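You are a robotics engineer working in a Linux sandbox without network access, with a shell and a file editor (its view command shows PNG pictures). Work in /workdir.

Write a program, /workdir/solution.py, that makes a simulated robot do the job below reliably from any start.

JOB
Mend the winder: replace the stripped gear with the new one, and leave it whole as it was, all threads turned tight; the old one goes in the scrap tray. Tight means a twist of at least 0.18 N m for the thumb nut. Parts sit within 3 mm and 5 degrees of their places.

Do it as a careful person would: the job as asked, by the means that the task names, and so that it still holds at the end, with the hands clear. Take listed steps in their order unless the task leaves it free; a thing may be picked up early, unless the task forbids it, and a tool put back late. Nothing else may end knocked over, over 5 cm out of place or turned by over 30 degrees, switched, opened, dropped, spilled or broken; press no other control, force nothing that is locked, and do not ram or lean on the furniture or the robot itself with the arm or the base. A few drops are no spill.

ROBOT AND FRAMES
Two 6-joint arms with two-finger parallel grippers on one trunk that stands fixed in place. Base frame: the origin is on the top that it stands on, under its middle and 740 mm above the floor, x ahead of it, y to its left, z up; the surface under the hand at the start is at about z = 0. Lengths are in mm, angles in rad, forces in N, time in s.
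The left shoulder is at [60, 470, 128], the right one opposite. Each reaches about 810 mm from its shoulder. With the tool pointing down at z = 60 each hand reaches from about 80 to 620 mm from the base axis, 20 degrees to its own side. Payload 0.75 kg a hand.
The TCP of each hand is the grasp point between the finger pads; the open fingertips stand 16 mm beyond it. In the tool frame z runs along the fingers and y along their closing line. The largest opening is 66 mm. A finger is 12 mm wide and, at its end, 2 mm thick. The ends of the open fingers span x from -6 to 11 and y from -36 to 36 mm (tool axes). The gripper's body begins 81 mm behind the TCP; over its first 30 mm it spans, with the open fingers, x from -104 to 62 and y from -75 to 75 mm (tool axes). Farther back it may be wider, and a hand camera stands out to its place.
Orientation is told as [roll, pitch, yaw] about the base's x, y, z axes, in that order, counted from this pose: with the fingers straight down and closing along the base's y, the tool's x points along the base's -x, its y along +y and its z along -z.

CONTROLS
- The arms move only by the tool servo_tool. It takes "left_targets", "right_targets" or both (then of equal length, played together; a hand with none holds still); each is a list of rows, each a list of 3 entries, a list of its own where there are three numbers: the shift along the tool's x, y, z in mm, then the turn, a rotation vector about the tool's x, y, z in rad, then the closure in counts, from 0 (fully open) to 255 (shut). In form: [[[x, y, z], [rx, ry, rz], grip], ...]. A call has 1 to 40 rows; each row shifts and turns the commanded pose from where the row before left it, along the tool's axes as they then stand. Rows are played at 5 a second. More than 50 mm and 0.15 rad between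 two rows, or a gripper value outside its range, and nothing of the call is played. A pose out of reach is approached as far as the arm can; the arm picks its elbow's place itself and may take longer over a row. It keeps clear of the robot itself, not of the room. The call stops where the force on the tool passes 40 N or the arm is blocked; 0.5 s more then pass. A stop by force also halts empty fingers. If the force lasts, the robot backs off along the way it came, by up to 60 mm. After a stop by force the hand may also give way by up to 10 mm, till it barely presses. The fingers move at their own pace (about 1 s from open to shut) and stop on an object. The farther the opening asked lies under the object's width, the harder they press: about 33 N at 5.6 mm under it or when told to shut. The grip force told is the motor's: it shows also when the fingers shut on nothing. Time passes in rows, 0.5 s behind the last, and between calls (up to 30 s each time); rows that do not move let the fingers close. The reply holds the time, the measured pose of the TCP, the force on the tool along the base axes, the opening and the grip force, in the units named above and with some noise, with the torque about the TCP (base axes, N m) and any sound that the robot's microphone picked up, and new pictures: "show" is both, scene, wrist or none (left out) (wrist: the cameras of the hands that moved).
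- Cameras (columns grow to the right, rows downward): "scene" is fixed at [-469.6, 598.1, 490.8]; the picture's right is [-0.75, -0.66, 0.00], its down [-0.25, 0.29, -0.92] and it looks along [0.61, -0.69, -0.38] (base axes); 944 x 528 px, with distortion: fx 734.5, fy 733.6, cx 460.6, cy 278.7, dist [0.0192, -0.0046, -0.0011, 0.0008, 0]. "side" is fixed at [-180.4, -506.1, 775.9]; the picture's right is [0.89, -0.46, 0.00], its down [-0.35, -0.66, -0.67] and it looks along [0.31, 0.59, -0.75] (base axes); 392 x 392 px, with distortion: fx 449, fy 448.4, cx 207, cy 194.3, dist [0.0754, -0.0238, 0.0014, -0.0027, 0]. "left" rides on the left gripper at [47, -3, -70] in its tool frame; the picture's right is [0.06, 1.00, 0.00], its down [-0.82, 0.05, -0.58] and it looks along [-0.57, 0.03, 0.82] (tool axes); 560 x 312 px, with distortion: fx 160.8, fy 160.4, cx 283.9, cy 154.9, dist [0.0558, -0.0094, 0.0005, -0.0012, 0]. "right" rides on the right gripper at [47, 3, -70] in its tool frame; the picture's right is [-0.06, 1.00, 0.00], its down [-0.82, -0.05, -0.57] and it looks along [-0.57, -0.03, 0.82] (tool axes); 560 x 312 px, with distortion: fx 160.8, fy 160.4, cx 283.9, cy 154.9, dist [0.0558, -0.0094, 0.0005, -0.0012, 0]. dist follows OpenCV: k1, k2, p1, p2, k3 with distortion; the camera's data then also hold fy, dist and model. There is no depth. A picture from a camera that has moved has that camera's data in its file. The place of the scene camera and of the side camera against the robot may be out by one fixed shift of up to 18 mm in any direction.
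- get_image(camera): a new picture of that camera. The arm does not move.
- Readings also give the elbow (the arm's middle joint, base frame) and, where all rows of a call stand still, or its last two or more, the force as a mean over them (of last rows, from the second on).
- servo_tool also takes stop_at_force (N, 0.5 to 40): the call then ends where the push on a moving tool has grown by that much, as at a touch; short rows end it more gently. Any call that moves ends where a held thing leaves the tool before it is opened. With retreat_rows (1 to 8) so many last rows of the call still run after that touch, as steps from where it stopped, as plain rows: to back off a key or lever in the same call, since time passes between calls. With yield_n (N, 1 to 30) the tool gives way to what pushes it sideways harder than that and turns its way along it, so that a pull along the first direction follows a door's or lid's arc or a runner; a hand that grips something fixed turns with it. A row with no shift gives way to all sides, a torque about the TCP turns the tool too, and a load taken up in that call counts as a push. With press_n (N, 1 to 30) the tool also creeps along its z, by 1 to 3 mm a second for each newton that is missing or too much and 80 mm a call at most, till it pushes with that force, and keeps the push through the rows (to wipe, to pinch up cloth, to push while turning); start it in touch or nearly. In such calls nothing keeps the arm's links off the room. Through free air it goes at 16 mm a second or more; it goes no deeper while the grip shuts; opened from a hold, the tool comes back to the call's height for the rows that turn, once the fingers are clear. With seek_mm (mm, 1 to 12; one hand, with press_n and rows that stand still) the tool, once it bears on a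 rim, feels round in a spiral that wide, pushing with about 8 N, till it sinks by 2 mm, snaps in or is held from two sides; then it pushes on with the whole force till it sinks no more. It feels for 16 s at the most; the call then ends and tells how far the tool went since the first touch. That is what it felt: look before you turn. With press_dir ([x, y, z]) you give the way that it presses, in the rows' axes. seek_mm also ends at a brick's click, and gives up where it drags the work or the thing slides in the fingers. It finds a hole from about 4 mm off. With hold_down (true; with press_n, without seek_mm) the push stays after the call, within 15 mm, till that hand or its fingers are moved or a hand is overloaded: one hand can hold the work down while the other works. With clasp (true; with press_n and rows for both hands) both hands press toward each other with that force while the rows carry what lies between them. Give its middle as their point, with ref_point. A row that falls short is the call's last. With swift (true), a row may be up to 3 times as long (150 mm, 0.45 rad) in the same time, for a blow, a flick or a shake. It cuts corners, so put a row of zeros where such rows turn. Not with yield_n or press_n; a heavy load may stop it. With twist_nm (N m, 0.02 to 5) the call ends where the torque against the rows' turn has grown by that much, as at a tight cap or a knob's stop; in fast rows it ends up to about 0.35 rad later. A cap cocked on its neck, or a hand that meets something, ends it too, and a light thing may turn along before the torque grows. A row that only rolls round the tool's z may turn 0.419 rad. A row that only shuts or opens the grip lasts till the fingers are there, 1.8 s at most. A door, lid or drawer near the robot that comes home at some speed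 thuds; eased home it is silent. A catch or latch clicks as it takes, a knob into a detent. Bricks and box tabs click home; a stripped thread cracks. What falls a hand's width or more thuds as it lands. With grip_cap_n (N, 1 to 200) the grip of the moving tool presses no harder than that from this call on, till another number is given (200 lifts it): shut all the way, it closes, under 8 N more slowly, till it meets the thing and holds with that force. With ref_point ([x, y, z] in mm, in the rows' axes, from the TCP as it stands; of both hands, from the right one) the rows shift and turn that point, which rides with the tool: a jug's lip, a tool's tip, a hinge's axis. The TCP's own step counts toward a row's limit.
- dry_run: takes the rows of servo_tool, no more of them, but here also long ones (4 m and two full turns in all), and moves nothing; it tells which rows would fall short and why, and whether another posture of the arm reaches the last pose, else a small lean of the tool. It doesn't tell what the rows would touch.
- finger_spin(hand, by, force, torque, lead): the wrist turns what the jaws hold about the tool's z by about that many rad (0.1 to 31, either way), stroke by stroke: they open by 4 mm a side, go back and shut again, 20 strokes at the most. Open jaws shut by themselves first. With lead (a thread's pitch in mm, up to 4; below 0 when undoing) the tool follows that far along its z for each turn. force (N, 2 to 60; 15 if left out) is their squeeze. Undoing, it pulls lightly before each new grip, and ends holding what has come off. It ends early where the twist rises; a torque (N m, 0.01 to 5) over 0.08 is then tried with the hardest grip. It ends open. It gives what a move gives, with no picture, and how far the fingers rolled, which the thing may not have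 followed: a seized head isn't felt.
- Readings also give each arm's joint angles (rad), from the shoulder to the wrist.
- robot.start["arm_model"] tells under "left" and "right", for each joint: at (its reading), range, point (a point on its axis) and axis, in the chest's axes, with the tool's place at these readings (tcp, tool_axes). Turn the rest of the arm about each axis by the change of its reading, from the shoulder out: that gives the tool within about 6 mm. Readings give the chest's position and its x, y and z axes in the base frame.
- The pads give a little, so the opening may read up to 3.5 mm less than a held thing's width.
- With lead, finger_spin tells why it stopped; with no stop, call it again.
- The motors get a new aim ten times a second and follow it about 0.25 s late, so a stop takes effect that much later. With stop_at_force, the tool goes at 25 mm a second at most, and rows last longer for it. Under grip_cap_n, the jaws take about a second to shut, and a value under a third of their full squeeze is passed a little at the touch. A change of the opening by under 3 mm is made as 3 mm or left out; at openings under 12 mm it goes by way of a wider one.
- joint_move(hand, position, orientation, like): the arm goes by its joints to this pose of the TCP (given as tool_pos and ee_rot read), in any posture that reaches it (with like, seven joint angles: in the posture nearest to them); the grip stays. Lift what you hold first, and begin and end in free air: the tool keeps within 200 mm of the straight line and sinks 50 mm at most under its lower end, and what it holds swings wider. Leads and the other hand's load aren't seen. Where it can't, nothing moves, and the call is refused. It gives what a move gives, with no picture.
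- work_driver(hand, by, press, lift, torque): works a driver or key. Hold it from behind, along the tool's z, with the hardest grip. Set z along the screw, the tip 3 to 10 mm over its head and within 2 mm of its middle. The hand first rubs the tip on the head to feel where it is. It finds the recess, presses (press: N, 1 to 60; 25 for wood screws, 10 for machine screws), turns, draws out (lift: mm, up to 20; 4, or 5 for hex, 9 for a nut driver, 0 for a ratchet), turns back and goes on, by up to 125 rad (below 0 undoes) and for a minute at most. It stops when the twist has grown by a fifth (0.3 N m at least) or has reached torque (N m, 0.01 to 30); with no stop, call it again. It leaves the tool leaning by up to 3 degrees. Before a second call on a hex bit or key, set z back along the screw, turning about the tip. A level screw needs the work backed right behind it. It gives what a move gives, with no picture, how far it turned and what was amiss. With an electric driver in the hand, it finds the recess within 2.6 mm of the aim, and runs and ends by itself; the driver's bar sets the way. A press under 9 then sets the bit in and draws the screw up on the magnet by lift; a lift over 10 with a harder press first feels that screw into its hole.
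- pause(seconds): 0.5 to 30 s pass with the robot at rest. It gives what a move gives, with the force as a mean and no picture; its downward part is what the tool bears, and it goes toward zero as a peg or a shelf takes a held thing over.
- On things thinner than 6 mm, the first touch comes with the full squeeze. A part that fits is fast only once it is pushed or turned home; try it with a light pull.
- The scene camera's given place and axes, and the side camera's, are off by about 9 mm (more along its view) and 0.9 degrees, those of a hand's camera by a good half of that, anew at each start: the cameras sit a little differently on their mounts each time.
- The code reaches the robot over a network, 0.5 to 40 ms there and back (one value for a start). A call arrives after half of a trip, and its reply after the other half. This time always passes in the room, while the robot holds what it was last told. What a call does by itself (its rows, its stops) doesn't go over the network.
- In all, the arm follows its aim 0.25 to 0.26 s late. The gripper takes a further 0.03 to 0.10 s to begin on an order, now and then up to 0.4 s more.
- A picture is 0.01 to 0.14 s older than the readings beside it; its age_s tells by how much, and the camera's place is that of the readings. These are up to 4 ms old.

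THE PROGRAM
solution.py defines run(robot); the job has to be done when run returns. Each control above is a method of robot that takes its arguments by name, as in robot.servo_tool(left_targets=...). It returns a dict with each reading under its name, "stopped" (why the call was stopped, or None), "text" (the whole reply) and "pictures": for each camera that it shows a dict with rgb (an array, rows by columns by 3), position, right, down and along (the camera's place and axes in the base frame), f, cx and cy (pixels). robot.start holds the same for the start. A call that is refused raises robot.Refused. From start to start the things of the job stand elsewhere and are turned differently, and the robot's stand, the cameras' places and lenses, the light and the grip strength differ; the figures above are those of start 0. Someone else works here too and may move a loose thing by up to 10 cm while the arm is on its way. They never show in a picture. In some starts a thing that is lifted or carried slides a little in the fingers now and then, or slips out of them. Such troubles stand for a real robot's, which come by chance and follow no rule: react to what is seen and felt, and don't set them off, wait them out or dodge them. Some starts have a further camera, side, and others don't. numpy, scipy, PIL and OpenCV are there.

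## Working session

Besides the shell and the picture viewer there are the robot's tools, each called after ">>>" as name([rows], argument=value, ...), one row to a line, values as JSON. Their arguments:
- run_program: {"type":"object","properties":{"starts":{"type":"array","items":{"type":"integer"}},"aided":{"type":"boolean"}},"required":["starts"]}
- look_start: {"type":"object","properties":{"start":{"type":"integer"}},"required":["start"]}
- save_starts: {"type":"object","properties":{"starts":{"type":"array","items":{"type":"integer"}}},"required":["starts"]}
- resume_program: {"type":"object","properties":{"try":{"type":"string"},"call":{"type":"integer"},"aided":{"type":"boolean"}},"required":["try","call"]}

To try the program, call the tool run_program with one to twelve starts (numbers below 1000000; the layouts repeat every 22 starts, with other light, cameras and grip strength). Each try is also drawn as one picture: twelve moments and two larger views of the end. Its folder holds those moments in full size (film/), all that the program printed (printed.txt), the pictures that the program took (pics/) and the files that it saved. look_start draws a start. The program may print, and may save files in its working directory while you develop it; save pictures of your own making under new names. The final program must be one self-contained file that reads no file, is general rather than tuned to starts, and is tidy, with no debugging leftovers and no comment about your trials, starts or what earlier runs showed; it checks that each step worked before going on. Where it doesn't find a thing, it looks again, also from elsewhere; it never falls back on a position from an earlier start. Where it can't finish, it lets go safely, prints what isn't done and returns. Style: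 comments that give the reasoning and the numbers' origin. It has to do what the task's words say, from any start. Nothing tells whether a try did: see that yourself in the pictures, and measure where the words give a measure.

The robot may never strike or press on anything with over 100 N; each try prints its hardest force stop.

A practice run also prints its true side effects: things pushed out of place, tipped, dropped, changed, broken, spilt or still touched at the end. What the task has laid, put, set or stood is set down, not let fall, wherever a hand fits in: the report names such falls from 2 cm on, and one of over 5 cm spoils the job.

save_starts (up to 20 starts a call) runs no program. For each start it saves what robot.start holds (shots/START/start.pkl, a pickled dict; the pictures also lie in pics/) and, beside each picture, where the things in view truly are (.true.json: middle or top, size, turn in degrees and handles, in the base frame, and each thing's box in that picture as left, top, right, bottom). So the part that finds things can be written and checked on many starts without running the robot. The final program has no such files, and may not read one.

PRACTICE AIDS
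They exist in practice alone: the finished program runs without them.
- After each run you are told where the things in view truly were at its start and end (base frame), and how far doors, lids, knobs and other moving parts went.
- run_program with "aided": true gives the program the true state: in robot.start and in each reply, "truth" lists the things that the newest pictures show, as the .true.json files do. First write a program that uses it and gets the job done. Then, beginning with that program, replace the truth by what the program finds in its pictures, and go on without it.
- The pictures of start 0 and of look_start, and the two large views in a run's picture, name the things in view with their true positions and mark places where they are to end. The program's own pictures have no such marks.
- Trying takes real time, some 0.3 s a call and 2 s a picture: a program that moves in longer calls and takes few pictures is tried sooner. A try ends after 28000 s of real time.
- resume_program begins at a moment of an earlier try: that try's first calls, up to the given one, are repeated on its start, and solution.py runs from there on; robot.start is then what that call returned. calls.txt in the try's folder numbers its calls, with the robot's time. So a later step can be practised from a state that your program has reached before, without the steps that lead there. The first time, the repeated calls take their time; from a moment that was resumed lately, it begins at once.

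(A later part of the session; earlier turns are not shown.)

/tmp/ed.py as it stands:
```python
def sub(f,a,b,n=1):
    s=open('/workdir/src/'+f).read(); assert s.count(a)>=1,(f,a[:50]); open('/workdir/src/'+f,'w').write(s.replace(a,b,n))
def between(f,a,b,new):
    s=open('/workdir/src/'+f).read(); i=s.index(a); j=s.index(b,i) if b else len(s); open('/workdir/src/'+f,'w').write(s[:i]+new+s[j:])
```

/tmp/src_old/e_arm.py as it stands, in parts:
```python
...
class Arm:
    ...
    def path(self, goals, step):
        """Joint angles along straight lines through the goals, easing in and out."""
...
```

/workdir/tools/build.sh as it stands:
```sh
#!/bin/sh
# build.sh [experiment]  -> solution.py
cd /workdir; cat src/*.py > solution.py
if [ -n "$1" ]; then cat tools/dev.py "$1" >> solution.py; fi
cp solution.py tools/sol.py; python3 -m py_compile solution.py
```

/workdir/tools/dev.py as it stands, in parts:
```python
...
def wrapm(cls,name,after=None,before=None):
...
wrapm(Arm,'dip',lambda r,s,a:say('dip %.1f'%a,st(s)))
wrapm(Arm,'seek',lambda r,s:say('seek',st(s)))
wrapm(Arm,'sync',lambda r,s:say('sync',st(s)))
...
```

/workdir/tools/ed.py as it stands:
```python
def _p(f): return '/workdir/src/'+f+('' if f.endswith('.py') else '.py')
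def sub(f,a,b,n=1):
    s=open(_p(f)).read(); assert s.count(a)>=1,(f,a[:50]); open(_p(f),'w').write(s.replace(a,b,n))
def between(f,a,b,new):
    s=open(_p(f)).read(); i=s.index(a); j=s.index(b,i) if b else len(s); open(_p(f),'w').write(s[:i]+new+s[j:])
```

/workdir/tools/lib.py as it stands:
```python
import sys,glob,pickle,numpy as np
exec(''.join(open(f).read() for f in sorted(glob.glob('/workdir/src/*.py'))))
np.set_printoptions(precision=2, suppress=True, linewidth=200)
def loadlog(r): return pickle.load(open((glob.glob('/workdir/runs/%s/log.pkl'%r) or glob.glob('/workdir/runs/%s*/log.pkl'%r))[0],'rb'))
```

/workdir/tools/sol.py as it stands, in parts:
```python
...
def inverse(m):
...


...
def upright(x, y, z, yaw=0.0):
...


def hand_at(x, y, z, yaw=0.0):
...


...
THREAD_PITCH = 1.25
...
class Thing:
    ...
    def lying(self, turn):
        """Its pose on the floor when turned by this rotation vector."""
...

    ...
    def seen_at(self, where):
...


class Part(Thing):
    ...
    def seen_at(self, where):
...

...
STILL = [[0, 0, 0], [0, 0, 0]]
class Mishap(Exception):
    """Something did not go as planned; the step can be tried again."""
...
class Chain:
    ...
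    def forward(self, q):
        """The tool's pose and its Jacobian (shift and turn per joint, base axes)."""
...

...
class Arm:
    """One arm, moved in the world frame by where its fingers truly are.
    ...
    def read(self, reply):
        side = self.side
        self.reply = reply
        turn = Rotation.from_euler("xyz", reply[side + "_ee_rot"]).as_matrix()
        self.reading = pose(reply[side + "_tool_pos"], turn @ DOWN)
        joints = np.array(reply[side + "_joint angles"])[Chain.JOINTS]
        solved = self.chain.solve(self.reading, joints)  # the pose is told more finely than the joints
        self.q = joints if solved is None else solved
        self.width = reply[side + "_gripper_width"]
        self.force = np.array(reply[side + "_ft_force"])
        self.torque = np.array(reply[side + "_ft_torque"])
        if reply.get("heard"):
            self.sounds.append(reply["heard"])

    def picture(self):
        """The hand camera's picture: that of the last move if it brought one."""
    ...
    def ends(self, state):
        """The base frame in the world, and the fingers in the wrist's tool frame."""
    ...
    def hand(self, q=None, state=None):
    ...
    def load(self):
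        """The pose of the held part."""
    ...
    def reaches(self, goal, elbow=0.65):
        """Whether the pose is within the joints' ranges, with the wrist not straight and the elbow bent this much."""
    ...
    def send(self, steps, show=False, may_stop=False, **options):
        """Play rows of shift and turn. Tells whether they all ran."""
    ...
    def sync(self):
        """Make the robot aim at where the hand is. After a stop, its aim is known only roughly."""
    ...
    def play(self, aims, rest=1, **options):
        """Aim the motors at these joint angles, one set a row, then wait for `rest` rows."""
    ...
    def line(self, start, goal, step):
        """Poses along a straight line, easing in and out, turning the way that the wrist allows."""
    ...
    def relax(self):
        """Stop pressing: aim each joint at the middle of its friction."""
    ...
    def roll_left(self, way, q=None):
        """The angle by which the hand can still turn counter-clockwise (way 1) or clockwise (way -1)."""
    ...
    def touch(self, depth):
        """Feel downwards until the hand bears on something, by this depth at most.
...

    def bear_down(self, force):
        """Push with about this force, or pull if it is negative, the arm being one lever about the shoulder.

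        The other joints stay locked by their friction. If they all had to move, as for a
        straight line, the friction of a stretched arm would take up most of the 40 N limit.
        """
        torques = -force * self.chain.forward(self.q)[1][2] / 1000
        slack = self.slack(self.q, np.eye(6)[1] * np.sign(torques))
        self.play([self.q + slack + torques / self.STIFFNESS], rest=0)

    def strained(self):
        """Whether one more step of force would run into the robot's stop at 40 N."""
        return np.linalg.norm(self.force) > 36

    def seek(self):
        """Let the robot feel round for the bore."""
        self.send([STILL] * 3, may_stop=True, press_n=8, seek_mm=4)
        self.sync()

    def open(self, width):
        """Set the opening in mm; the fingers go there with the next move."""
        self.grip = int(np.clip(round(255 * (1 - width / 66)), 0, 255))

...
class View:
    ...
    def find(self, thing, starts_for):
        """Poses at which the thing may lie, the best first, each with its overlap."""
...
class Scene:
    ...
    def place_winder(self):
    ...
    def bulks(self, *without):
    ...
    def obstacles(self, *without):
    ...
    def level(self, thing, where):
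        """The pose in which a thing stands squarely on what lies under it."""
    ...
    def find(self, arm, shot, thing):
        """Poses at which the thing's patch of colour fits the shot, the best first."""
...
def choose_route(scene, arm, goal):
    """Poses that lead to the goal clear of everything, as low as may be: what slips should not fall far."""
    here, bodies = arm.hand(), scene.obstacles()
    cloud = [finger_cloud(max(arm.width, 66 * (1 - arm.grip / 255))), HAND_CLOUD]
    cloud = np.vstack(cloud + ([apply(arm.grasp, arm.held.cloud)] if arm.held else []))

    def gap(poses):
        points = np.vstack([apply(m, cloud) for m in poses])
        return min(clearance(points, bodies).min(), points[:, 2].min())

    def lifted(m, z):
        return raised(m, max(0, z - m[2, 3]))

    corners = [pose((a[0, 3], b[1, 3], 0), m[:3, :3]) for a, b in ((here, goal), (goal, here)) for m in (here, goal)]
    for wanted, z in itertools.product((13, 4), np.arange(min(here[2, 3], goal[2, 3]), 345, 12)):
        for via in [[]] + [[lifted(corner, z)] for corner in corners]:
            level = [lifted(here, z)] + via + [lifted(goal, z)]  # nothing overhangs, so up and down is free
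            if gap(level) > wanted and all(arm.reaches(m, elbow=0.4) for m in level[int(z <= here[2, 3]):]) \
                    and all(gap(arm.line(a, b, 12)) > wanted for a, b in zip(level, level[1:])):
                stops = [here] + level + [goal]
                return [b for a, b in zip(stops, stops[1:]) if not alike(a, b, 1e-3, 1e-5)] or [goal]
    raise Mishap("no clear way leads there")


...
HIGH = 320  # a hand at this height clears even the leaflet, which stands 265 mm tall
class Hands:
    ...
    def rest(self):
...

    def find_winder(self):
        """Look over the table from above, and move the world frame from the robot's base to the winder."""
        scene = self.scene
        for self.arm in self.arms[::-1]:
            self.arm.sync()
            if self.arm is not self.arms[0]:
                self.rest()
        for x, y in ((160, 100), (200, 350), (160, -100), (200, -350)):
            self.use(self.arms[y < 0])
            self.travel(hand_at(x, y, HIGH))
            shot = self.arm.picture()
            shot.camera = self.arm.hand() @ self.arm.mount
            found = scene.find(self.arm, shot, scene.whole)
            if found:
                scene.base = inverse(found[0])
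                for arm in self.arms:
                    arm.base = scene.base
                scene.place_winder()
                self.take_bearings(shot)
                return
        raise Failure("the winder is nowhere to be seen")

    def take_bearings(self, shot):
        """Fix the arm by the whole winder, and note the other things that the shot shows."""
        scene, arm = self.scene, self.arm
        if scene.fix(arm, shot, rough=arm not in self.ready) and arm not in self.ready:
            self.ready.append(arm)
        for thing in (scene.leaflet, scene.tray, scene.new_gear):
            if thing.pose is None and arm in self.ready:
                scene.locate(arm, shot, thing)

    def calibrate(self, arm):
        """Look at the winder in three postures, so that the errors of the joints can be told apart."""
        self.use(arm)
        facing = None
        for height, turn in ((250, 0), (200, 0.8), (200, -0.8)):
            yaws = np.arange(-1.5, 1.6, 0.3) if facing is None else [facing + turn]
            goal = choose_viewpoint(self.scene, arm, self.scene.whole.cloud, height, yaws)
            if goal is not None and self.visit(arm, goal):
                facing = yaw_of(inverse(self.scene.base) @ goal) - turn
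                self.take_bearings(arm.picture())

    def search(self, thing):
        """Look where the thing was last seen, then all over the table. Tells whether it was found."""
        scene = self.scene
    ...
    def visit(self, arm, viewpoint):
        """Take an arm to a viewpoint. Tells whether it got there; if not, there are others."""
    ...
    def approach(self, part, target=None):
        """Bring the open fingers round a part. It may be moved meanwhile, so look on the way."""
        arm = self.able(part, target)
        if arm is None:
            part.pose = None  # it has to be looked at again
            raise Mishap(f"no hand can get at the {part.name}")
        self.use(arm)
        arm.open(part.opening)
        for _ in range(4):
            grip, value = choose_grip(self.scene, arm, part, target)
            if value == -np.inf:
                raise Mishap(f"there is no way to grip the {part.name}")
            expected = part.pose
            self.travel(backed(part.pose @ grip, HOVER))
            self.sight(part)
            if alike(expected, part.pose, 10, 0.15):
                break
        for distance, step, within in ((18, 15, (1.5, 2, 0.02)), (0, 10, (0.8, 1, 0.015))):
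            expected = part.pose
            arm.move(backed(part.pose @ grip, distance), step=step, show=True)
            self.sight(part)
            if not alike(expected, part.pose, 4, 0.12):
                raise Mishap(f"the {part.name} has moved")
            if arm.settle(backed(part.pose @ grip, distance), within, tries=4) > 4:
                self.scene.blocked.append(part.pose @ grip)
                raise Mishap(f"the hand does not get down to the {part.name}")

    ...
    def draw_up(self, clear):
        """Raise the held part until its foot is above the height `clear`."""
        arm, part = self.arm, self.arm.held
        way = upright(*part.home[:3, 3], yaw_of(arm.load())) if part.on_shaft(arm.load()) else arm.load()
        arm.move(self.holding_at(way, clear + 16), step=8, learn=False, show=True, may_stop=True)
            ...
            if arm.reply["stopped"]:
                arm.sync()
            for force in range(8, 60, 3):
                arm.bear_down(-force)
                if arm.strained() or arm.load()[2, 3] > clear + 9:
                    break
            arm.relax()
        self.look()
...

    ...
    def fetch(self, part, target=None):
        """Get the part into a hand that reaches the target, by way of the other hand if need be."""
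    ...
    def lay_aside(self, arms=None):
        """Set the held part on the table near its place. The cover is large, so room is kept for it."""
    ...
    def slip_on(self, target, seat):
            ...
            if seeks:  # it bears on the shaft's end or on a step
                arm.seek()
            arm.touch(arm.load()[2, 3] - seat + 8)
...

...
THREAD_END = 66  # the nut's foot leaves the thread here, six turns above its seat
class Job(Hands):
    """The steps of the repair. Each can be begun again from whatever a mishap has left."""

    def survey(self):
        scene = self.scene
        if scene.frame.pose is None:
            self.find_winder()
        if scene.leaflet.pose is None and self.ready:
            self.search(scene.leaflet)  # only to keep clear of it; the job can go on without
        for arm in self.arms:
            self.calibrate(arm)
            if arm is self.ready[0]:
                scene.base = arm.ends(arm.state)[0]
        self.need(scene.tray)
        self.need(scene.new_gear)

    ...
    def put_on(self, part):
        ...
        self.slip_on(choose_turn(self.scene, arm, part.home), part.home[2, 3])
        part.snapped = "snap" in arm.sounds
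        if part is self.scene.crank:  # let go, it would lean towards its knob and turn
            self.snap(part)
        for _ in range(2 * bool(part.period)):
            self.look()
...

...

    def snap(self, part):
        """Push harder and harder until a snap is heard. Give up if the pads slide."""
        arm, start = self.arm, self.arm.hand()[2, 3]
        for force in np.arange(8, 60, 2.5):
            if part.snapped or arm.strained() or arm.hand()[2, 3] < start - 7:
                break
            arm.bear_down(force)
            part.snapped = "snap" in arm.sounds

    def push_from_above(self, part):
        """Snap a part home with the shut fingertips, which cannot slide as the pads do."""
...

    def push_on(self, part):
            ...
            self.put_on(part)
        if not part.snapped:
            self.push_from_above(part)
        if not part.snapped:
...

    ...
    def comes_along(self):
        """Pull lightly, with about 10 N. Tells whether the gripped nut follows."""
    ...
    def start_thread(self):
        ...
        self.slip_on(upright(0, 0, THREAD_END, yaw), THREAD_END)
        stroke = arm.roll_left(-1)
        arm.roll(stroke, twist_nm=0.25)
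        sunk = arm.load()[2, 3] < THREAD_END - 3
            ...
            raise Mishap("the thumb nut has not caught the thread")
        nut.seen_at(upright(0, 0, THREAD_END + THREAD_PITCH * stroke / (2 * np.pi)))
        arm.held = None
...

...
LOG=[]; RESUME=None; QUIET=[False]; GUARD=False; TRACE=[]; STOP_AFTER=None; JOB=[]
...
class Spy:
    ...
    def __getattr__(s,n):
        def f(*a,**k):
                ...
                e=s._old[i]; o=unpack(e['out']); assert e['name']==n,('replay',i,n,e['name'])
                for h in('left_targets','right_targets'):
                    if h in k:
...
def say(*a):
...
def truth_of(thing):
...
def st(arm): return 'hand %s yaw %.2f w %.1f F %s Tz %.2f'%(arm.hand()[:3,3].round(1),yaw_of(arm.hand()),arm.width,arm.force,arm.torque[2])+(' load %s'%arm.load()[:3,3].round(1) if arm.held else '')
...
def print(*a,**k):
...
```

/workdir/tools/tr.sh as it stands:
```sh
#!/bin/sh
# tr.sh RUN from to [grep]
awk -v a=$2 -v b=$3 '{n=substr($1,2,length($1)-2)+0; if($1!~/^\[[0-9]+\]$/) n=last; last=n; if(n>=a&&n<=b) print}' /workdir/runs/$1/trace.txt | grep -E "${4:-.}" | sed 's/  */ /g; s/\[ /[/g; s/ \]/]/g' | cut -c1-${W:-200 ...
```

```bash
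cd /workdir/tools; W=200 ./tr.sh 025_start44 190 244 | grep -v " fix "; python3 - <<'E'
from lib import *
import os
for d in sorted(glob.glob('/workdir/runs/02[1245]_start*')):
    try: L=pickle.load(open(d+'/log.pkl','rb'))
    except Exception: continue
    o=[]
    for i,e in enumerate(L):
        h=str(e['out'].get('heard'))
        if 'snap' in h:
            s='left' if 'left_targets' in e['args'] else 'right'
            o.append('%s %.0f>%.0f'%(s[0],L[i-1]['out'][s+'_ft_force'][2],e['out'][s+'_ft_force'][2]))
    print(os.path.basename(d)[4:].replace('start',''),*o,end=' | ')
E
```

```text
[190] move 1 miss [-1.4 -0.9 0.7] hand [111.7 16.8 19.7] yaw 0.83 w 40.2 F [0.9 -2.5 5.9] Tz -0.01
[190] track thumb nut True 0.90/76 [113.1 17.7 -0.5] yaw -162.0 tilt 0.4 | TRUE [112. 17. 6.] yaw -87 tilt 0 z [0.0, 12.0]
[192] settle 0.7 hand [112.9 17.8 19.7] yaw 0.83 w 40.2 F [-1.7 4.5 -2.7] Tz -0.05
[193] fingers 0 gf 33.2 hand [113.9 17.4 19.6] yaw 0.83 w 25.5 F [-0.6 -1.1 -0.1] Tz 0.00
[194] move 1 miss [-0.5 -0.2 1.9] hand [113.5 17.2 37.5] yaw 0.83 w 25.5 F [0.7 -0.8 -8.6] Tz -0.01 load [113.3 17. 17.4]
[194] grasp thumb nut 0.94 in hand [0.3 0. 19.9] lean [0.5 0.1] w 25.5 load [113. 16.9 17.4] yaw -162.1 tilt 0.3 | TRUE [112. 16. 24.] yaw -87 tilt 0 z [18.0, 30.0]
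[195] move 2 miss [-2.7 -1.2 0.2] hand [-2.5 -0.8 106.1] yaw 1.27 w 25.5 F [1.7 -1.6 -8.6] Tz 0.01 load [-2.6 -1.2 86.2]
[195] grasp thumb nut 0.94 in hand [0.3 0.1 19.8] lean [0.5 0.] w 25.5 load [-2.1 -0.4 87.5] yaw -136.8 tilt 0.3 | TRUE [-2. -2. 94.] yaw -61 tilt 0 z [88.0, 100.0]
[196] move 1 miss [0.2 0.4 -1.4] hand [0.4 0.8 90.4] yaw 1.28 w 25.5 F [0.2 -1.7 5.] Tz -0.06 load [0.2 0.4 70.6]
[196] grasp thumb nut 0.88 in hand [0.3 0. 19.7] lean [0.5 0.1] w 25.5 load [-0.3 0.2 70.4] yaw -136.6 tilt 0.1 | TRUE [-1. -1. 77.] yaw -61 tilt 0 z [71.0, 83.0]
[198] settle 0.9 hand [0. -0.4 92.4] yaw 1.28 w 25.5 F [0.6 1.4 3.5] Tz -0.02 load [-0.2 -1.1 72.6]
[199] dip 7.6 hand [-0.4 -0.2 86.7] yaw 1.28 w 25.5 F [-2.5 15.5 2.2] Tz 0.00 load [-0.6 -0.5 67.]
[201] touch 9.0 hand [-0.3 -0.3 86.7] yaw 1.28 w 25.5 F [-0.4 2.3 11.9] Tz -0.01 load [-0.5 -0.6 67.]
[202] roll -5.49 True hand [-4.6 -1.6 85.5] yaw 2.08 w 24.8 F [-1.9 2.1 8.6] Tz 0.08 load [-4.7 -2. 65.7]
[203] move 1 miss [-0.7 0.4 0.3] hand [-5.3 -1.2 93.7] yaw 2.08 w 24.8 F [0. 0.6 -8.8] Tz 0.00 load [-5.4 -1.6 74.]
[203] PRINT While screwing the thumb nut tight: the thumb nut has not caught the thread.
[204] sync hand [-5.3 -0.7 92.] yaw 2.08 w 24.8 F [0.2 -0.2 2.6] Tz -0.01 load [-5.4 -1. 72.3]
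[205] move 1 miss [-2.2 1. -1.6] hand [-7.6 0.3 102.1] yaw 2.08 w 24.8 F [0.3 -1. -8.1] Tz -0.01 load [-7.8 -0.1 82.4]
[205] grasp thumb nut 0.93 in hand [0.5 0. 18.6] lean [0.5 0.2] w 24.8 load [-7. -0.1 83.4] yaw -90.4 tilt 1.2 | TRUE [-7. -1. 90.] yaw -6 tilt 1 z [84.0, 97.0]
[207] move 1 miss [-0.9 0.2 -0.1] hand [-0.7 0.8 104.4] yaw 1.28 w 24.8 F [4.3 -21. -0.6] Tz -0.06 load [-1.1 0.2 85.9]
[207] grasp thumb nut 0.93 in hand [0.8 0. 18.1] lean [0.5 0.2] w 24.8 load [-1.3 0.1 86.6] yaw -136.3 tilt 0.5 | TRUE [-2. -1. 93.] yaw -52 tilt 1 z [86.0, 99.0]
[208] move 1 miss [-2.7 -0.8 -0.6] hand [-2.4 0.1 89.5] yaw 1.28 w 24.8 F [0.3 -2.7 5.3] Tz 0.04 load [-2.9 -0.8 71.4]
[208] grasp thumb nut 0.89 in hand [0.9 0. 18.] lean [0.5 0.2] w 24.8 load [-3.3 -1. 71.1] yaw -136.6 tilt 0.5 | TRUE [-4. -2. 78.] yaw -52 tilt 1 z [71.0, 84.0]
[210] settle 0.5 hand [0.1 0.7 90.7] yaw 1.28 w 24.8 F [3.7 -17.3 -2.6] Tz 0.00 load [-0.1 -0.4 72.7]
[211] dip 7.7 hand [-1.7 2. 84.9] yaw 1.28 w 24.8 F [-1.2 8.9 6.4] Tz 0.04 load [-2. 1.1 66.9]
[213] touch 8.9 hand [-1.7 1.6 84.8] yaw 1.28 w 24.8 F [2. -3.1 16.8] Tz 0.02 load [-1.9 0.6 66.9]
[214] roll -5.50 True hand [-4.5 0. 84.5] yaw 2.08 w 24.6 F [0. -7.1 15.1] Tz 0.14 load [-4.2 -0.9 66.5]
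[215] move 1 miss [-2.7 0.7 -1.3] hand [-7.2 0.7 91.2] yaw 2.08 w 24.6 F [0.7 -0.1 -8.3] Tz 0.00 load [-7. -0.2 73.2]
[215] PRINT While screwing the thumb nut tight: the thumb nut has not caught the thread.
[216] sync hand [-7.1 0.9 89.6] yaw 2.08 w 24.6 F [0.3 -0.3 3.8] Tz 0.01 load [-6.9 0.1 71.6]
[217] move 1 miss [-2.2 0. -2.8] hand [-9.3 0.9 99.2] yaw 2.08 w 24.6 F [-0.2 -0.3 -8.6] Tz 0.04 load [-9.2 0.2 81.2]
[217] grasp thumb nut 0.94 in hand [0.5 0. 17.9] lean [0.5 0.3] w 24.6 load [-8.8 0.6 81.] yaw -90.6 tilt 1.3 | TRUE [-8. -1. 88.] yaw -6 tilt 2 z [82.0, 95.0]
[219] move 3 miss [-2.3 -0.3 -2.7] hand [-2. 0.3 101.3] yaw 1.28 w 24.6 F [-0.2 -2.5 6.1] Tz -0.03 load [-2.4 -0.4 83.3]
[219] grasp thumb nut 0.96 in hand [0.7 0.1 17.6] lean [0.5 0.2] w 24.6 load [-2.7 -0.2 84.5] yaw -136.5 tilt 0.5 | TRUE [-3. -1. 91.] yaw -52 tilt 1 z [84.0, 97.0]
[220] move 1 miss [-1. 1. -1.5] hand [-0.7 1.8 88.1] yaw 1.29 w 24.6 F [0.1 -2.3 5.1] Tz 0.01 load [-1.1 0.9 70.5]
[220] grasp thumb nut 0.97 in hand [0.7 0.1 17.5] lean [0.5 0.2] w 24.6 load [-1.4 0.9 70.1] yaw -136.0 tilt 0.3 | TRUE [-2. 0. 77.] yaw -51 tilt 1 z [70.0, 83.0]
[225] settle 1.1 hand [0. 1. 88.] yaw 1.28 w 24.6 F [2.4 -7.6 -5.4] Tz -0.01 load [-0.2 -0. 70.5]
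[226] dip 5.5 hand [-1.3 1.1 84.5] yaw 1.28 w 24.6 F [2. -10.7 15.] Tz 0.00 load [-1.6 0.2 67.]
[227] touch 9.0 hand [-1.3 1.1 84.5] yaw 1.28 w 24.6 F [2.3 -6.7 16.7] Tz 0.01 load [-1.6 0.2 67.]
[228] roll -5.50 True hand [-4. 0.4 84.4] yaw 2.08 w 24.6 F [-1.8 1.8 10.5] Tz 0.09 load [-3.8 -0.5 66.9]
[229] move 1 miss [-1. 2. -2.6] hand [-5. 2.4 89.8] yaw 2.08 w 24.6 F [-0.4 -0.6 -8.9] Tz -0.02 load [-4.9 1.6 72.3]
[229] PRINT While screwing the thumb nut tight: the thumb nut has not caught the thread.
[230] sync hand [-5.1 2.4 88.] yaw 2.08 w 24.6 F [0.5 0.3 3.6] Tz 0.02 load [-5. 1.7 70.5]
[231] move 1 miss [-0.9 2.1 -3.1] hand [-6. 4.5 98.4] yaw 2.08 w 24.6 F [0.3 -1.6 -8.9] Tz -0.05 load [-5.9 3.9 80.9]
[231] grasp thumb nut 0.95 in hand [0.5 0.1 17.7] lean [0.4 0.2] w 24.6 load [-5.5 4. 80.9] yaw -90.7 tilt 1.2 | TRUE [-5. 3. 88.] yaw -6 tilt 2 z [81.0, 95.0]
[233] move 1 miss [1.2 1.4 -1.1] hand [1.6 1.9 102.6] yaw 1.28 w 24.6 F [2.5 -15.2 -1.7] Tz -0.03 load [1.3 1.4 84.9]
[233] grasp thumb nut 0.92 in hand [0.8 0.1 17.2] lean [0.4 0.1] w 24.6 load [1.2 1.4 85.4] yaw -136.5 tilt 0.2 | TRUE [1. 0. 92.] yaw -52 tilt 1 z [85.0, 98.0]
[234] move 1 miss [-2.7 0.9 -0.3] hand [-2.3 1.8 88.9] yaw 1.28 w 24.6 F [0.4 -1.3 4.3] Tz -0.08 load [-2.8 0.9 71.7]
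[234] grasp thumb nut 0.92 in hand [0.8 0.1 17.2] lean [0.4 0.1] w 24.6 load [-3.3 1. 71.4] yaw -136.3 tilt 0.4 | TRUE [-4. 0. 78.] yaw -52 tilt 1 z [72.0, 84.0]
[238] settle 0.2 hand [0.3 0.5 89.] yaw 1.28 w 24.6 F [2.4 -7.9 -5.7] Tz -0.01 load [-0. -0.6 71.8]
[239] dip 6.8 hand [0.4 1. 82.7] yaw 1.28 w 24.8 F [-0.9 8.2 4.2] Tz 0.06 load [0.1 0.2 65.4]
[241] touch 7.4 hand [0.5 1. 82.7] yaw 1.28 w 24.8 F [-0.2 6.1 12.3] Tz 0.06 load [0.2 0.2 65.4]
[242] roll -5.49 True hand [-0.1 0.7 81.] yaw 2.09 w 24.8 F [0.1 -1.2 12.9] Tz 0.06 load [0.1 -0.1 63.7]
[243] move 1 miss [-0.3 -0.1 -7.9] hand [-0.4 0.6 81.1] yaw 2.09 w 24.8 F [0.5 -0.5 -23.7] Tz -0.03 load [-0.2 -0.2 63.8]
[244] relax hand [-0.3 0.7 81.1] yaw 2.09 w 24.8 F [1.6 -8.7 3.5] Tz -0.02 load [-0.1 -0.1 63.8]
1 | 11 l 24>25 l 24>27 | 12 l 20>25 l 19>21 | 14 l 23>22 l 26>21 | 16 l 20>24 r 22>25 | 2 l 13>18 l 23>26 | 3 | 4 | 6 l 24>25 l 13>16 | 7 | 8 l 25>27 l 27>23 | 9 l 24>22 l 24>27 | 1 l 24>26 l 22>24 | 10 l 26>32 l 15>18 | 13 | 15 | 17 l 27>25 l 20>24 | 18 l 16>20 l 30>33 | 19 | 20 l 24>18 l 27>32 | 25 l 20>26 l 18>23 | 28 l 21>25 l 22>29 | 29 l 29>26 l 18>29 | 4 l 26>29 l 24>27 | 1 l 20>20 l 18>27 | 13 | 15 l 25>24 l 26>28 | 19 l 15>17 l 20>24 | 21 l 24>28 l 18>25 | 28 l 24>30 l 24>33 | 29 l 28>30 l 22>31 | 3 l 23>28 l 22>21 | 13 l 15>14 r 18>20 | 44 l 26>24 r 13>20 | 45 l 20>27 l 25>30 | Traceback (most recent call last):
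  File "<stdin>", line 11, in <module>
KeyError: 'left_ft_force'
```

```bash
cd /workdir; cat > /tmp/e3.py <<'E'

RESUME=('025_start44',CALL)
_roll=Arm.roll
def roll(s,a,*b,**k):
    if k.get('twist_nm')==0.25 and len(LOG)>RESUME[1]:
        s.send([STILL]*3,may_stop=True,press_n=6,seek_mm=2.5,show=True); say('after seek',st(s),truth_of(s.held)); s.sync(); s.touch(5)
    return _roll(s,a,*b,**k)
Arm.roll=roll
_g=Job.grip_for_stroke
def g(s,way):
    if way<0: raise Enough
    return _g(s,way)
Job.grip_for_stroke=g
E
sed 's/CALL/213/' /tmp/e3.py > /tmp/e4.py; tools/build.sh /tmp/e4.py; sed -n '212,216p' runs/025_start44/calls.txt | cut -c1-150
```

```text
212 418.9 s servo_tool
213 419.6 s servo_tool
214 424.0 s servo_tool
215 425.7 s servo_tool
216 426.4 s joint_move
```

>>> resume_program(try="025_start44", call=213, aided=true)

```text
start 44: the program ran to its end; ended at 476 s after 7 calls; force stops 0; side effects: none; picture: runs/026_start44/film.png
truly, at the start (base frame, mm): drive gear middle [135.0, 60.0, 47.0], turned -90.0 degrees; cone gear middle [135.0, -45.0, 44.0], turned -90.0 degrees; new gear middle [46.0, -242.0, 11.0], turned 80.0 degrees; gear cover middle [135.0, 15.0, 37.0], turned -90.0 degrees; thumb nut middle [135.0, 0.0, 65.0], turned -90.0 degrees; crank middle [135.0, 81.0, 88.0], turned -90.0 degrees; yarn cone middle [135.0, -45.0, 99.0], turned -90.0 degrees; winder scrap top [130.0, 290.0, 4.0], turned -90.0 degrees; leaflet middle [390.0, 130.0, 133.0], turned -86.0 degrees; scrap tray middle [130.0, 290.0, 11.0], turned -90.0 degrees
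truly, at the end (base frame, mm): drive gear middle [135.0, 60.0, 47.0], turned -90.0 degrees; cone gear middle [135.0, -45.0, 44.0], turned -90.0 degrees; new gear middle [135.0, 0.0, 29.0], turned 180.0 degrees; gear cover middle [135.0, 14.0, 37.0], turned -90.0 degrees; thumb nut middle [135.0, 0.0, 71.0], turned -97.0 degrees; crank middle [247.0, 115.0, 20.0], turned -90.0 degrees; yarn cone middle [15.0, -121.0, 41.0], turned -90.0 degrees; stripped gear middle [132.0, 290.0, 15.0], turned -16.0 degrees; winder scrap top [130.0, 290.0, 4.0], turned -90.0 degrees; leaflet middle [390.0, 130.0, 133.0], turned -86.0 degrees; scrap tray middle [130.0, 290.0, 11.0], turned -90.0 degrees; yarn cake middle [465.0, -505.0, 30.0], turned -180.0 degrees; yarn cake middle [500.0, -400.0, 30.0], turned -180.0 degrees; yarn cake middle [500.0, -610.0, 30.0], turned -180.0 degrees
[203] While screwing the thumb nut tight: the thumb nut has not caught the thread.
```

```bash
cd /workdir/tools; W=260 ./tr.sh 026_start44 211 225; grep -c "replay differs" ../runs/026_start44/trace.txt
```

```text
[211] dip 7.7 hand [-1.7 2. 84.9] yaw 1.28 w 24.8 F [-1.2 8.9 6.4] Tz 0.04 load [-2. 1.1 66.9]
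[213] touch 8.9 hand [-1.7 1.6 84.8] yaw 1.28 w 24.8 F [2. -3.1 16.8] Tz 0.02 load [-1.9 0.6 66.9]
[214] > the left tool went since the first touch: [2.3, 1.8, -2.3]
[214] after seek hand [1. 1.9 82.5] yaw 1.29 w 24.8 F [-5.9 -0.7 8.9] Tz -0.01 load [0.5 0.6 64.5] | TRUE [0. 0. 72.] yaw -52 tilt 0 z [66.0, 78.0]
[215] sync hand [0.9 2. 82.4] yaw 1.29 w 24.8 F [-0.8 1.4 6.9] Tz 0.02 load [0.4 0.7 64.4]
[216] touch 5.0 hand [0.9 2. 82.4] yaw 1.29 w 24.8 F [1.9 -8.5 16.3] Tz 0.02 load [0.4 0.7 64.4]
[217] roll -5.50 True hand [-0.4 1.5 80.2] yaw 2.08 w 24.8 F [0.5 -6.3 10.7] Tz 0.03 load [-0.3 0.4 62.2]
[218] move 1 miss [-0.3 -0.1 -7.9] hand [-0.7 1.4 80.3] yaw 2.09 w 24.8 F [-0.1 3.4 -22.1] Tz -0.02 load [-0.6 0.4 62.3]
[219] relax hand [-0.5 1.5 80.3] yaw 2.09 w 24.8 F [-0.3 7.1 -0.2] Tz 0.01 load [-0.4 0.5 62.3]
[220] fingers 40.4 gf 0.1 hand [-1.4 1.1 80.4] yaw 2.09 w 40.7 F [-0.9 4.4 0.] Tz -0.01
[220] cpu {'align': 4.4, 'find_mount': 1.1, '__init__': 1.1, 'sync': 0.0, 'choose_route': 7.6, 'move': 1.8, 'find': 2.2, 'fix': 4.7, 'locate': 2.2, 'align_thing': 1.8, 'fit': 1.0, 'choose_viewpoint': 0.2, 'attempt': 39.1, 'choose_grip': 10.0, 'settle': 0.2, 'm
[220] band [[[-0.002, 0.007], [-0.038, 0.001], [-0.003, 0.008], [0.001, 0.012], [-0.012, -0.002], [-0.005, 0.005]], [[-0.004, 0.002], [-0.037, -0.003], [-0.014, 0.005], [0.002, 0.007], [0.001, 0.009], [-0.006, 0.003]]]
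0
```

```bash
cd /workdir; sed 's/CALL/241/' /tmp/e3.py > /tmp/e4.py; tools/build.sh /tmp/e4.py
```

```text
(no output)
```

>>> resume_program(try="025_start44", call=241, aided=true)

```text
start 44: the program ran to its end; ended at 533 s after 7 calls; force stops 0; side effects: none; picture: runs/027_start44/film.png
truly, at the start (base frame, mm): drive gear middle [135.0, 60.0, 47.0], turned -90.0 degrees; cone gear middle [135.0, -45.0, 44.0], turned -90.0 degrees; new gear middle [46.0, -242.0, 11.0], turned 80.0 degrees; gear cover middle [135.0, 15.0, 37.0], turned -90.0 degrees; thumb nut middle [135.0, 0.0, 65.0], turned -90.0 degrees; crank middle [135.0, 81.0, 88.0], turned -90.0 degrees; yarn cone middle [135.0, -45.0, 99.0], turned -90.0 degrees; winder scrap top [130.0, 290.0, 4.0], turned -90.0 degrees; leaflet middle [390.0, 130.0, 133.0], turned -86.0 degrees; scrap tray middle [130.0, 290.0, 11.0], turned -90.0 degrees
truly, at the end (base frame, mm): drive gear middle [135.0, 60.0, 47.0], turned -90.0 degrees; cone gear middle [135.0, -45.0, 44.0], turned -90.0 degrees; gear cover middle [135.0, 14.0, 37.0], turned -90.0 degrees; thumb nut middle [135.0, 0.0, 71.0], turned -98.0 degrees; crank middle [247.0, 115.0, 20.0], turned -90.0 degrees; yarn cone middle [15.0, -121.0, 41.0], turned -90.0 degrees; stripped gear middle [132.0, 290.0, 15.0], turned -16.0 degrees; winder scrap top [130.0, 290.0, 4.0], turned -90.0 degrees; leaflet middle [390.0, 130.0, 133.0], turned -86.0 degrees; scrap tray middle [130.0, 290.0, 11.0], turned -90.0 degrees; yarn cake middle [465.0, -505.0, 30.0], turned -180.0 degrees; yarn cake middle [500.0, -400.0, 30.0], turned -180.0 degrees; yarn cake middle [500.0, -610.0, 30.0], turned -180.0 degrees
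[203] While screwing the thumb nut tight: the thumb nut has not caught the thread.
[215] While screwing the thumb nut tight: the thumb nut has not caught the thread.
[229] While screwing the thumb nut tight: the thumb nut has not caught the thread.
```

```bash
cd /workdir/tools; W=260 ./tr.sh 027_start44 239 250 | grep -v -E "cpu|band"
```

```text
[239] dip 6.8 hand [0.4 1. 82.7] yaw 1.28 w 24.8 F [-0.9 8.2 4.2] Tz 0.06 load [0.1 0.2 65.4]
[241] touch 7.4 hand [0.5 1. 82.7] yaw 1.28 w 24.8 F [-0.2 6.1 12.3] Tz 0.06 load [0.2 0.2 65.4]
[242] > the left tool went since the first touch: [0.2, 0.1, -0.6]
[242] after seek hand [0.7 1. 82.] yaw 1.25 w 24.8 F [-4.1 0.5 21.1] Tz 0.00 load [0.1 0.3 64.8] | TRUE [0. 0. 72.] yaw -53 tilt 0 z [66.0, 78.0]
[243] sync hand [0.6 1.1 82.] yaw 1.25 w 24.8 F [-0.9 1.5 7.] Tz 0.00 load [-0. 0.4 64.8]
[244] touch 5.0 hand [0.6 1.1 82.] yaw 1.25 w 24.8 F [0.1 -2.4 12.2] Tz 0.02 load [-0. 0.4 64.8]
[245] roll -5.49 True hand [-0.2 0.7 80.] yaw 2.06 w 24.8 F [-0.2 -4. 11.3] Tz -0.01 load [-0.2 0.1 62.8]
[246] move 1 miss [-0.6 0.5 -5.7] hand [-0.8 1.2 82.3] yaw 2.06 w 24.8 F [-2.1 12.2 -25.2] Tz 0.00 load [-0.8 0.7 65.1]
[247] relax hand [-0.7 1.3 82.3] yaw 2.06 w 24.8 F [2.4 -4.1 2.3] Tz -0.05 load [-0.7 0.8 65.1]
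[248] fingers 40.4 gf 0.3 hand [-1.7 1. 82.5] yaw 2.06 w 40.7 F [-0.6 6.8 -2.8] Tz 0.02
```

```bash
cd /workdir/tools; python3 - <<'E'
from ed import *
# pushing and pulling up to the robot's own stop
between('e_arm','    def bear_down(self, force):','    def open(self, width):','''    def bear_down(self, force):
        """Push with about this force, or pull if it is negative. Tells whether that stayed under the robot's limit.

        The arm acts as one lever about the shoulder, the other joints locked by their friction. If they
        all had to move, as for a straight line, their friction would take up most of the 40 N limit.
        """
        torques = -force * self.chain.forward(self.q)[1][2] / 1000
        slack = self.slack(self.q, np.eye(6)[1] * np.sign(torques))
        if self.play([self.q + slack + torques / self.STIFFNESS], rest=0, may_stop=True):
            return True
        self.sync()
        return False

    def seek(self, force, width):
        """Let the robot feel round for the bore."""
        self.send([STILL] * 3, may_stop=True, press_n=force, seek_mm=width)
        self.sync()

''')
sub('i_job','''                arm.bear_down(-force)
                if arm.strained() or arm.load()[2, 3] > clear + 9:
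                    break
''','''                if not arm.bear_down(-force) or arm.load()[2, 3] > clear + 9:
                    break
''')
sub('i_job','arm.seek()','arm.seek(8, 4)')
between('j_steps','    def snap(self, part):','    def push_from_above','''    def snap(self, part):
        """Push harder and harder until a snap is heard. Give up if the pads slide."""
        arm, start = self.arm, self.arm.hand()[2, 3]
        for force in np.arange(8, 60, 2.5):
            if "snap" in arm.sounds or arm.hand()[2, 3] < start - 7 or not arm.bear_down(force):
                break
        part.snapped = "snap" in arm.sounds

''')
sub('j_steps','''        part.snapped = "snap" in arm.sounds
        self.snap(part)
        arm.relax()''','''        self.snap(part)
        arm.relax()''')
sub('j_steps','''        if not part.snapped:
            raise Mishap(f"the {part.name} has not snapped home")''','''        if not part.snapped:  # it may be cocked, so it comes off again
            self.fetch(part)
            raise Mishap(f"the {part.name} has not snapped home")''')
# the nut
between('j_steps','''        stroke = arm.roll_left(-1)
        arm.roll(stroke, twist_nm=0.25)''','''        nut.seen_at(upright(0, 0, THREAD_END + THREAD_PITCH''','''        arm.seek(6, 2.5)  # it enters by only 2 mm, so its height does not tell whether it is on the rim
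        arm.touch(5)
        stroke = arm.roll_left(-1)
        arm.roll(stroke, twist_nm=0.25)
        if self.comes_along():
            self.false_starts += 1
            if self.false_starts % 3 == 0:  # it must have landed upside down after a fall, which does not show
                self.draw_up(nut.free)
                self.lay_aside()
                nut.seen_at(nut.pose @ nut.lying((np.pi, 0, 0)))
            raise Mishap("the thumb nut has not caught the thread")
''')
sub('j_steps','''    def survey(self):
        scene = self.scene
        if scene.frame.pose is None:
            self.find_winder()
        if scene.leaflet.pose is None and self.ready:
            self.search(scene.leaflet)  # only to keep clear of it; the job can go on without
        for arm in self.arms:
            self.calibrate(arm)
            if arm is self.ready[0]:
                scene.base = arm.ends(arm.state)[0]
''','''    false_starts = 0  # of the nut on its thread

    def survey(self):
        scene = self.scene
        if not self.ready:
            self.find_winder()
        if scene.leaflet.pose is None:
            self.search(scene.leaflet)  # only to keep clear of it; the job can go on without
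        for arm in self.arms:
            self.calibrate(arm)
''')
between('i_job','    def find_winder(self):','    def take_bearings','''    def place_base(self, base):
        """Take this as the base frame's pose in the world, also for arms that have not yet found themselves."""
        self.scene.base = base
        for arm in self.arms:
            if arm not in self.ready:
                arm.base = base

    def find_winder(self):
        """Look over the table from above, and move the world frame from the robot's base to the winder."""
        scene = self.scene
        for self.arm in self.arms[::-1]:
            self.arm.sync()
            if self.arm is not self.arms[0]:
                self.rest()
        for x, y in ((160, 100), (200, 350), (160, -100), (200, -350)):
            if not self.visit(self.arms[y < 0], hand_at(x, y, HIGH)):
                continue
            shot = self.arm.picture()
            shot.camera = self.arm.hand() @ self.arm.mount
            for where in scene.find(self.arm, shot, scene.whole)[:1]:
                self.place_base(inverse(where))
                scene.place_winder()
                self.take_bearings(shot)
                if self.ready:
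                    return
                self.place_base(np.eye(4))  # its colours fitted, but its outline did not
                for thing in scene.things:
                    thing.pose = None
        raise Mishap("the winder is nowhere to be seen")

''')
sub('i_job','''                self.take_bearings(arm.picture())
''','''                self.take_bearings(arm.picture())
        if self.ready == [arm]:
            self.place_base(arm.ends(arm.state)[0])
''')
sub('i_job','''            part.pose = None  # it has to be looked at again
            raise''','''            for arm in self.arms:
                if arm not in self.ready:
                    self.calibrate(arm)
            part.pose = None  # it has to be looked at again
            raise''')
# routes
sub('h_plan','''    here, bodies = arm.hand(), scene.obstacles()
''','''    here = arm.hand()
''')
sub('h_plan','''    for wanted, z in itertools.product((13, 4), np.arange(min(here[2, 3], goal[2, 3]), 345, 12)):
''','''    # As a last resort the robot's own body is left to the robot, which keeps clear of it.
    demands = [(13, scene.obstacles()), (4, scene.obstacles()), (4, scene.bulks())]
    for (wanted, bodies), z in itertools.product(demands, np.arange(min(here[2, 3], goal[2, 3]), 345, 12)):
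''')
sub('h_plan','    def gap(poses):','    def gap(poses, bodies):')
sub('h_plan','''            if gap(level) > wanted and all(arm.reaches(m, elbow=0.4) for m in level[int(z <= here[2, 3]):]) \\
                    and all(gap(arm.line(a, b, 12)) > wanted for a, b in zip(level, level[1:])):''','''            if gap(level, bodies) > wanted and all(arm.reaches(m, elbow=0.4) for m in level[int(z <= here[2, 3]):]) \\
                    and all(gap(arm.line(a, b, 12), bodies) > wanted for a, b in zip(level, level[1:])):''')
s=open('dev.py').read()
s=s.replace("wrapm(Arm,'seek',lambda r,s:","wrapm(Arm,'seek',lambda r,s,*a:"); open('dev.py','w').write(s)
E
grep -n "strained" ../src/*; cd ..; tools/build.sh /tmp/e0.py && echo ok
```

```text
ok
```

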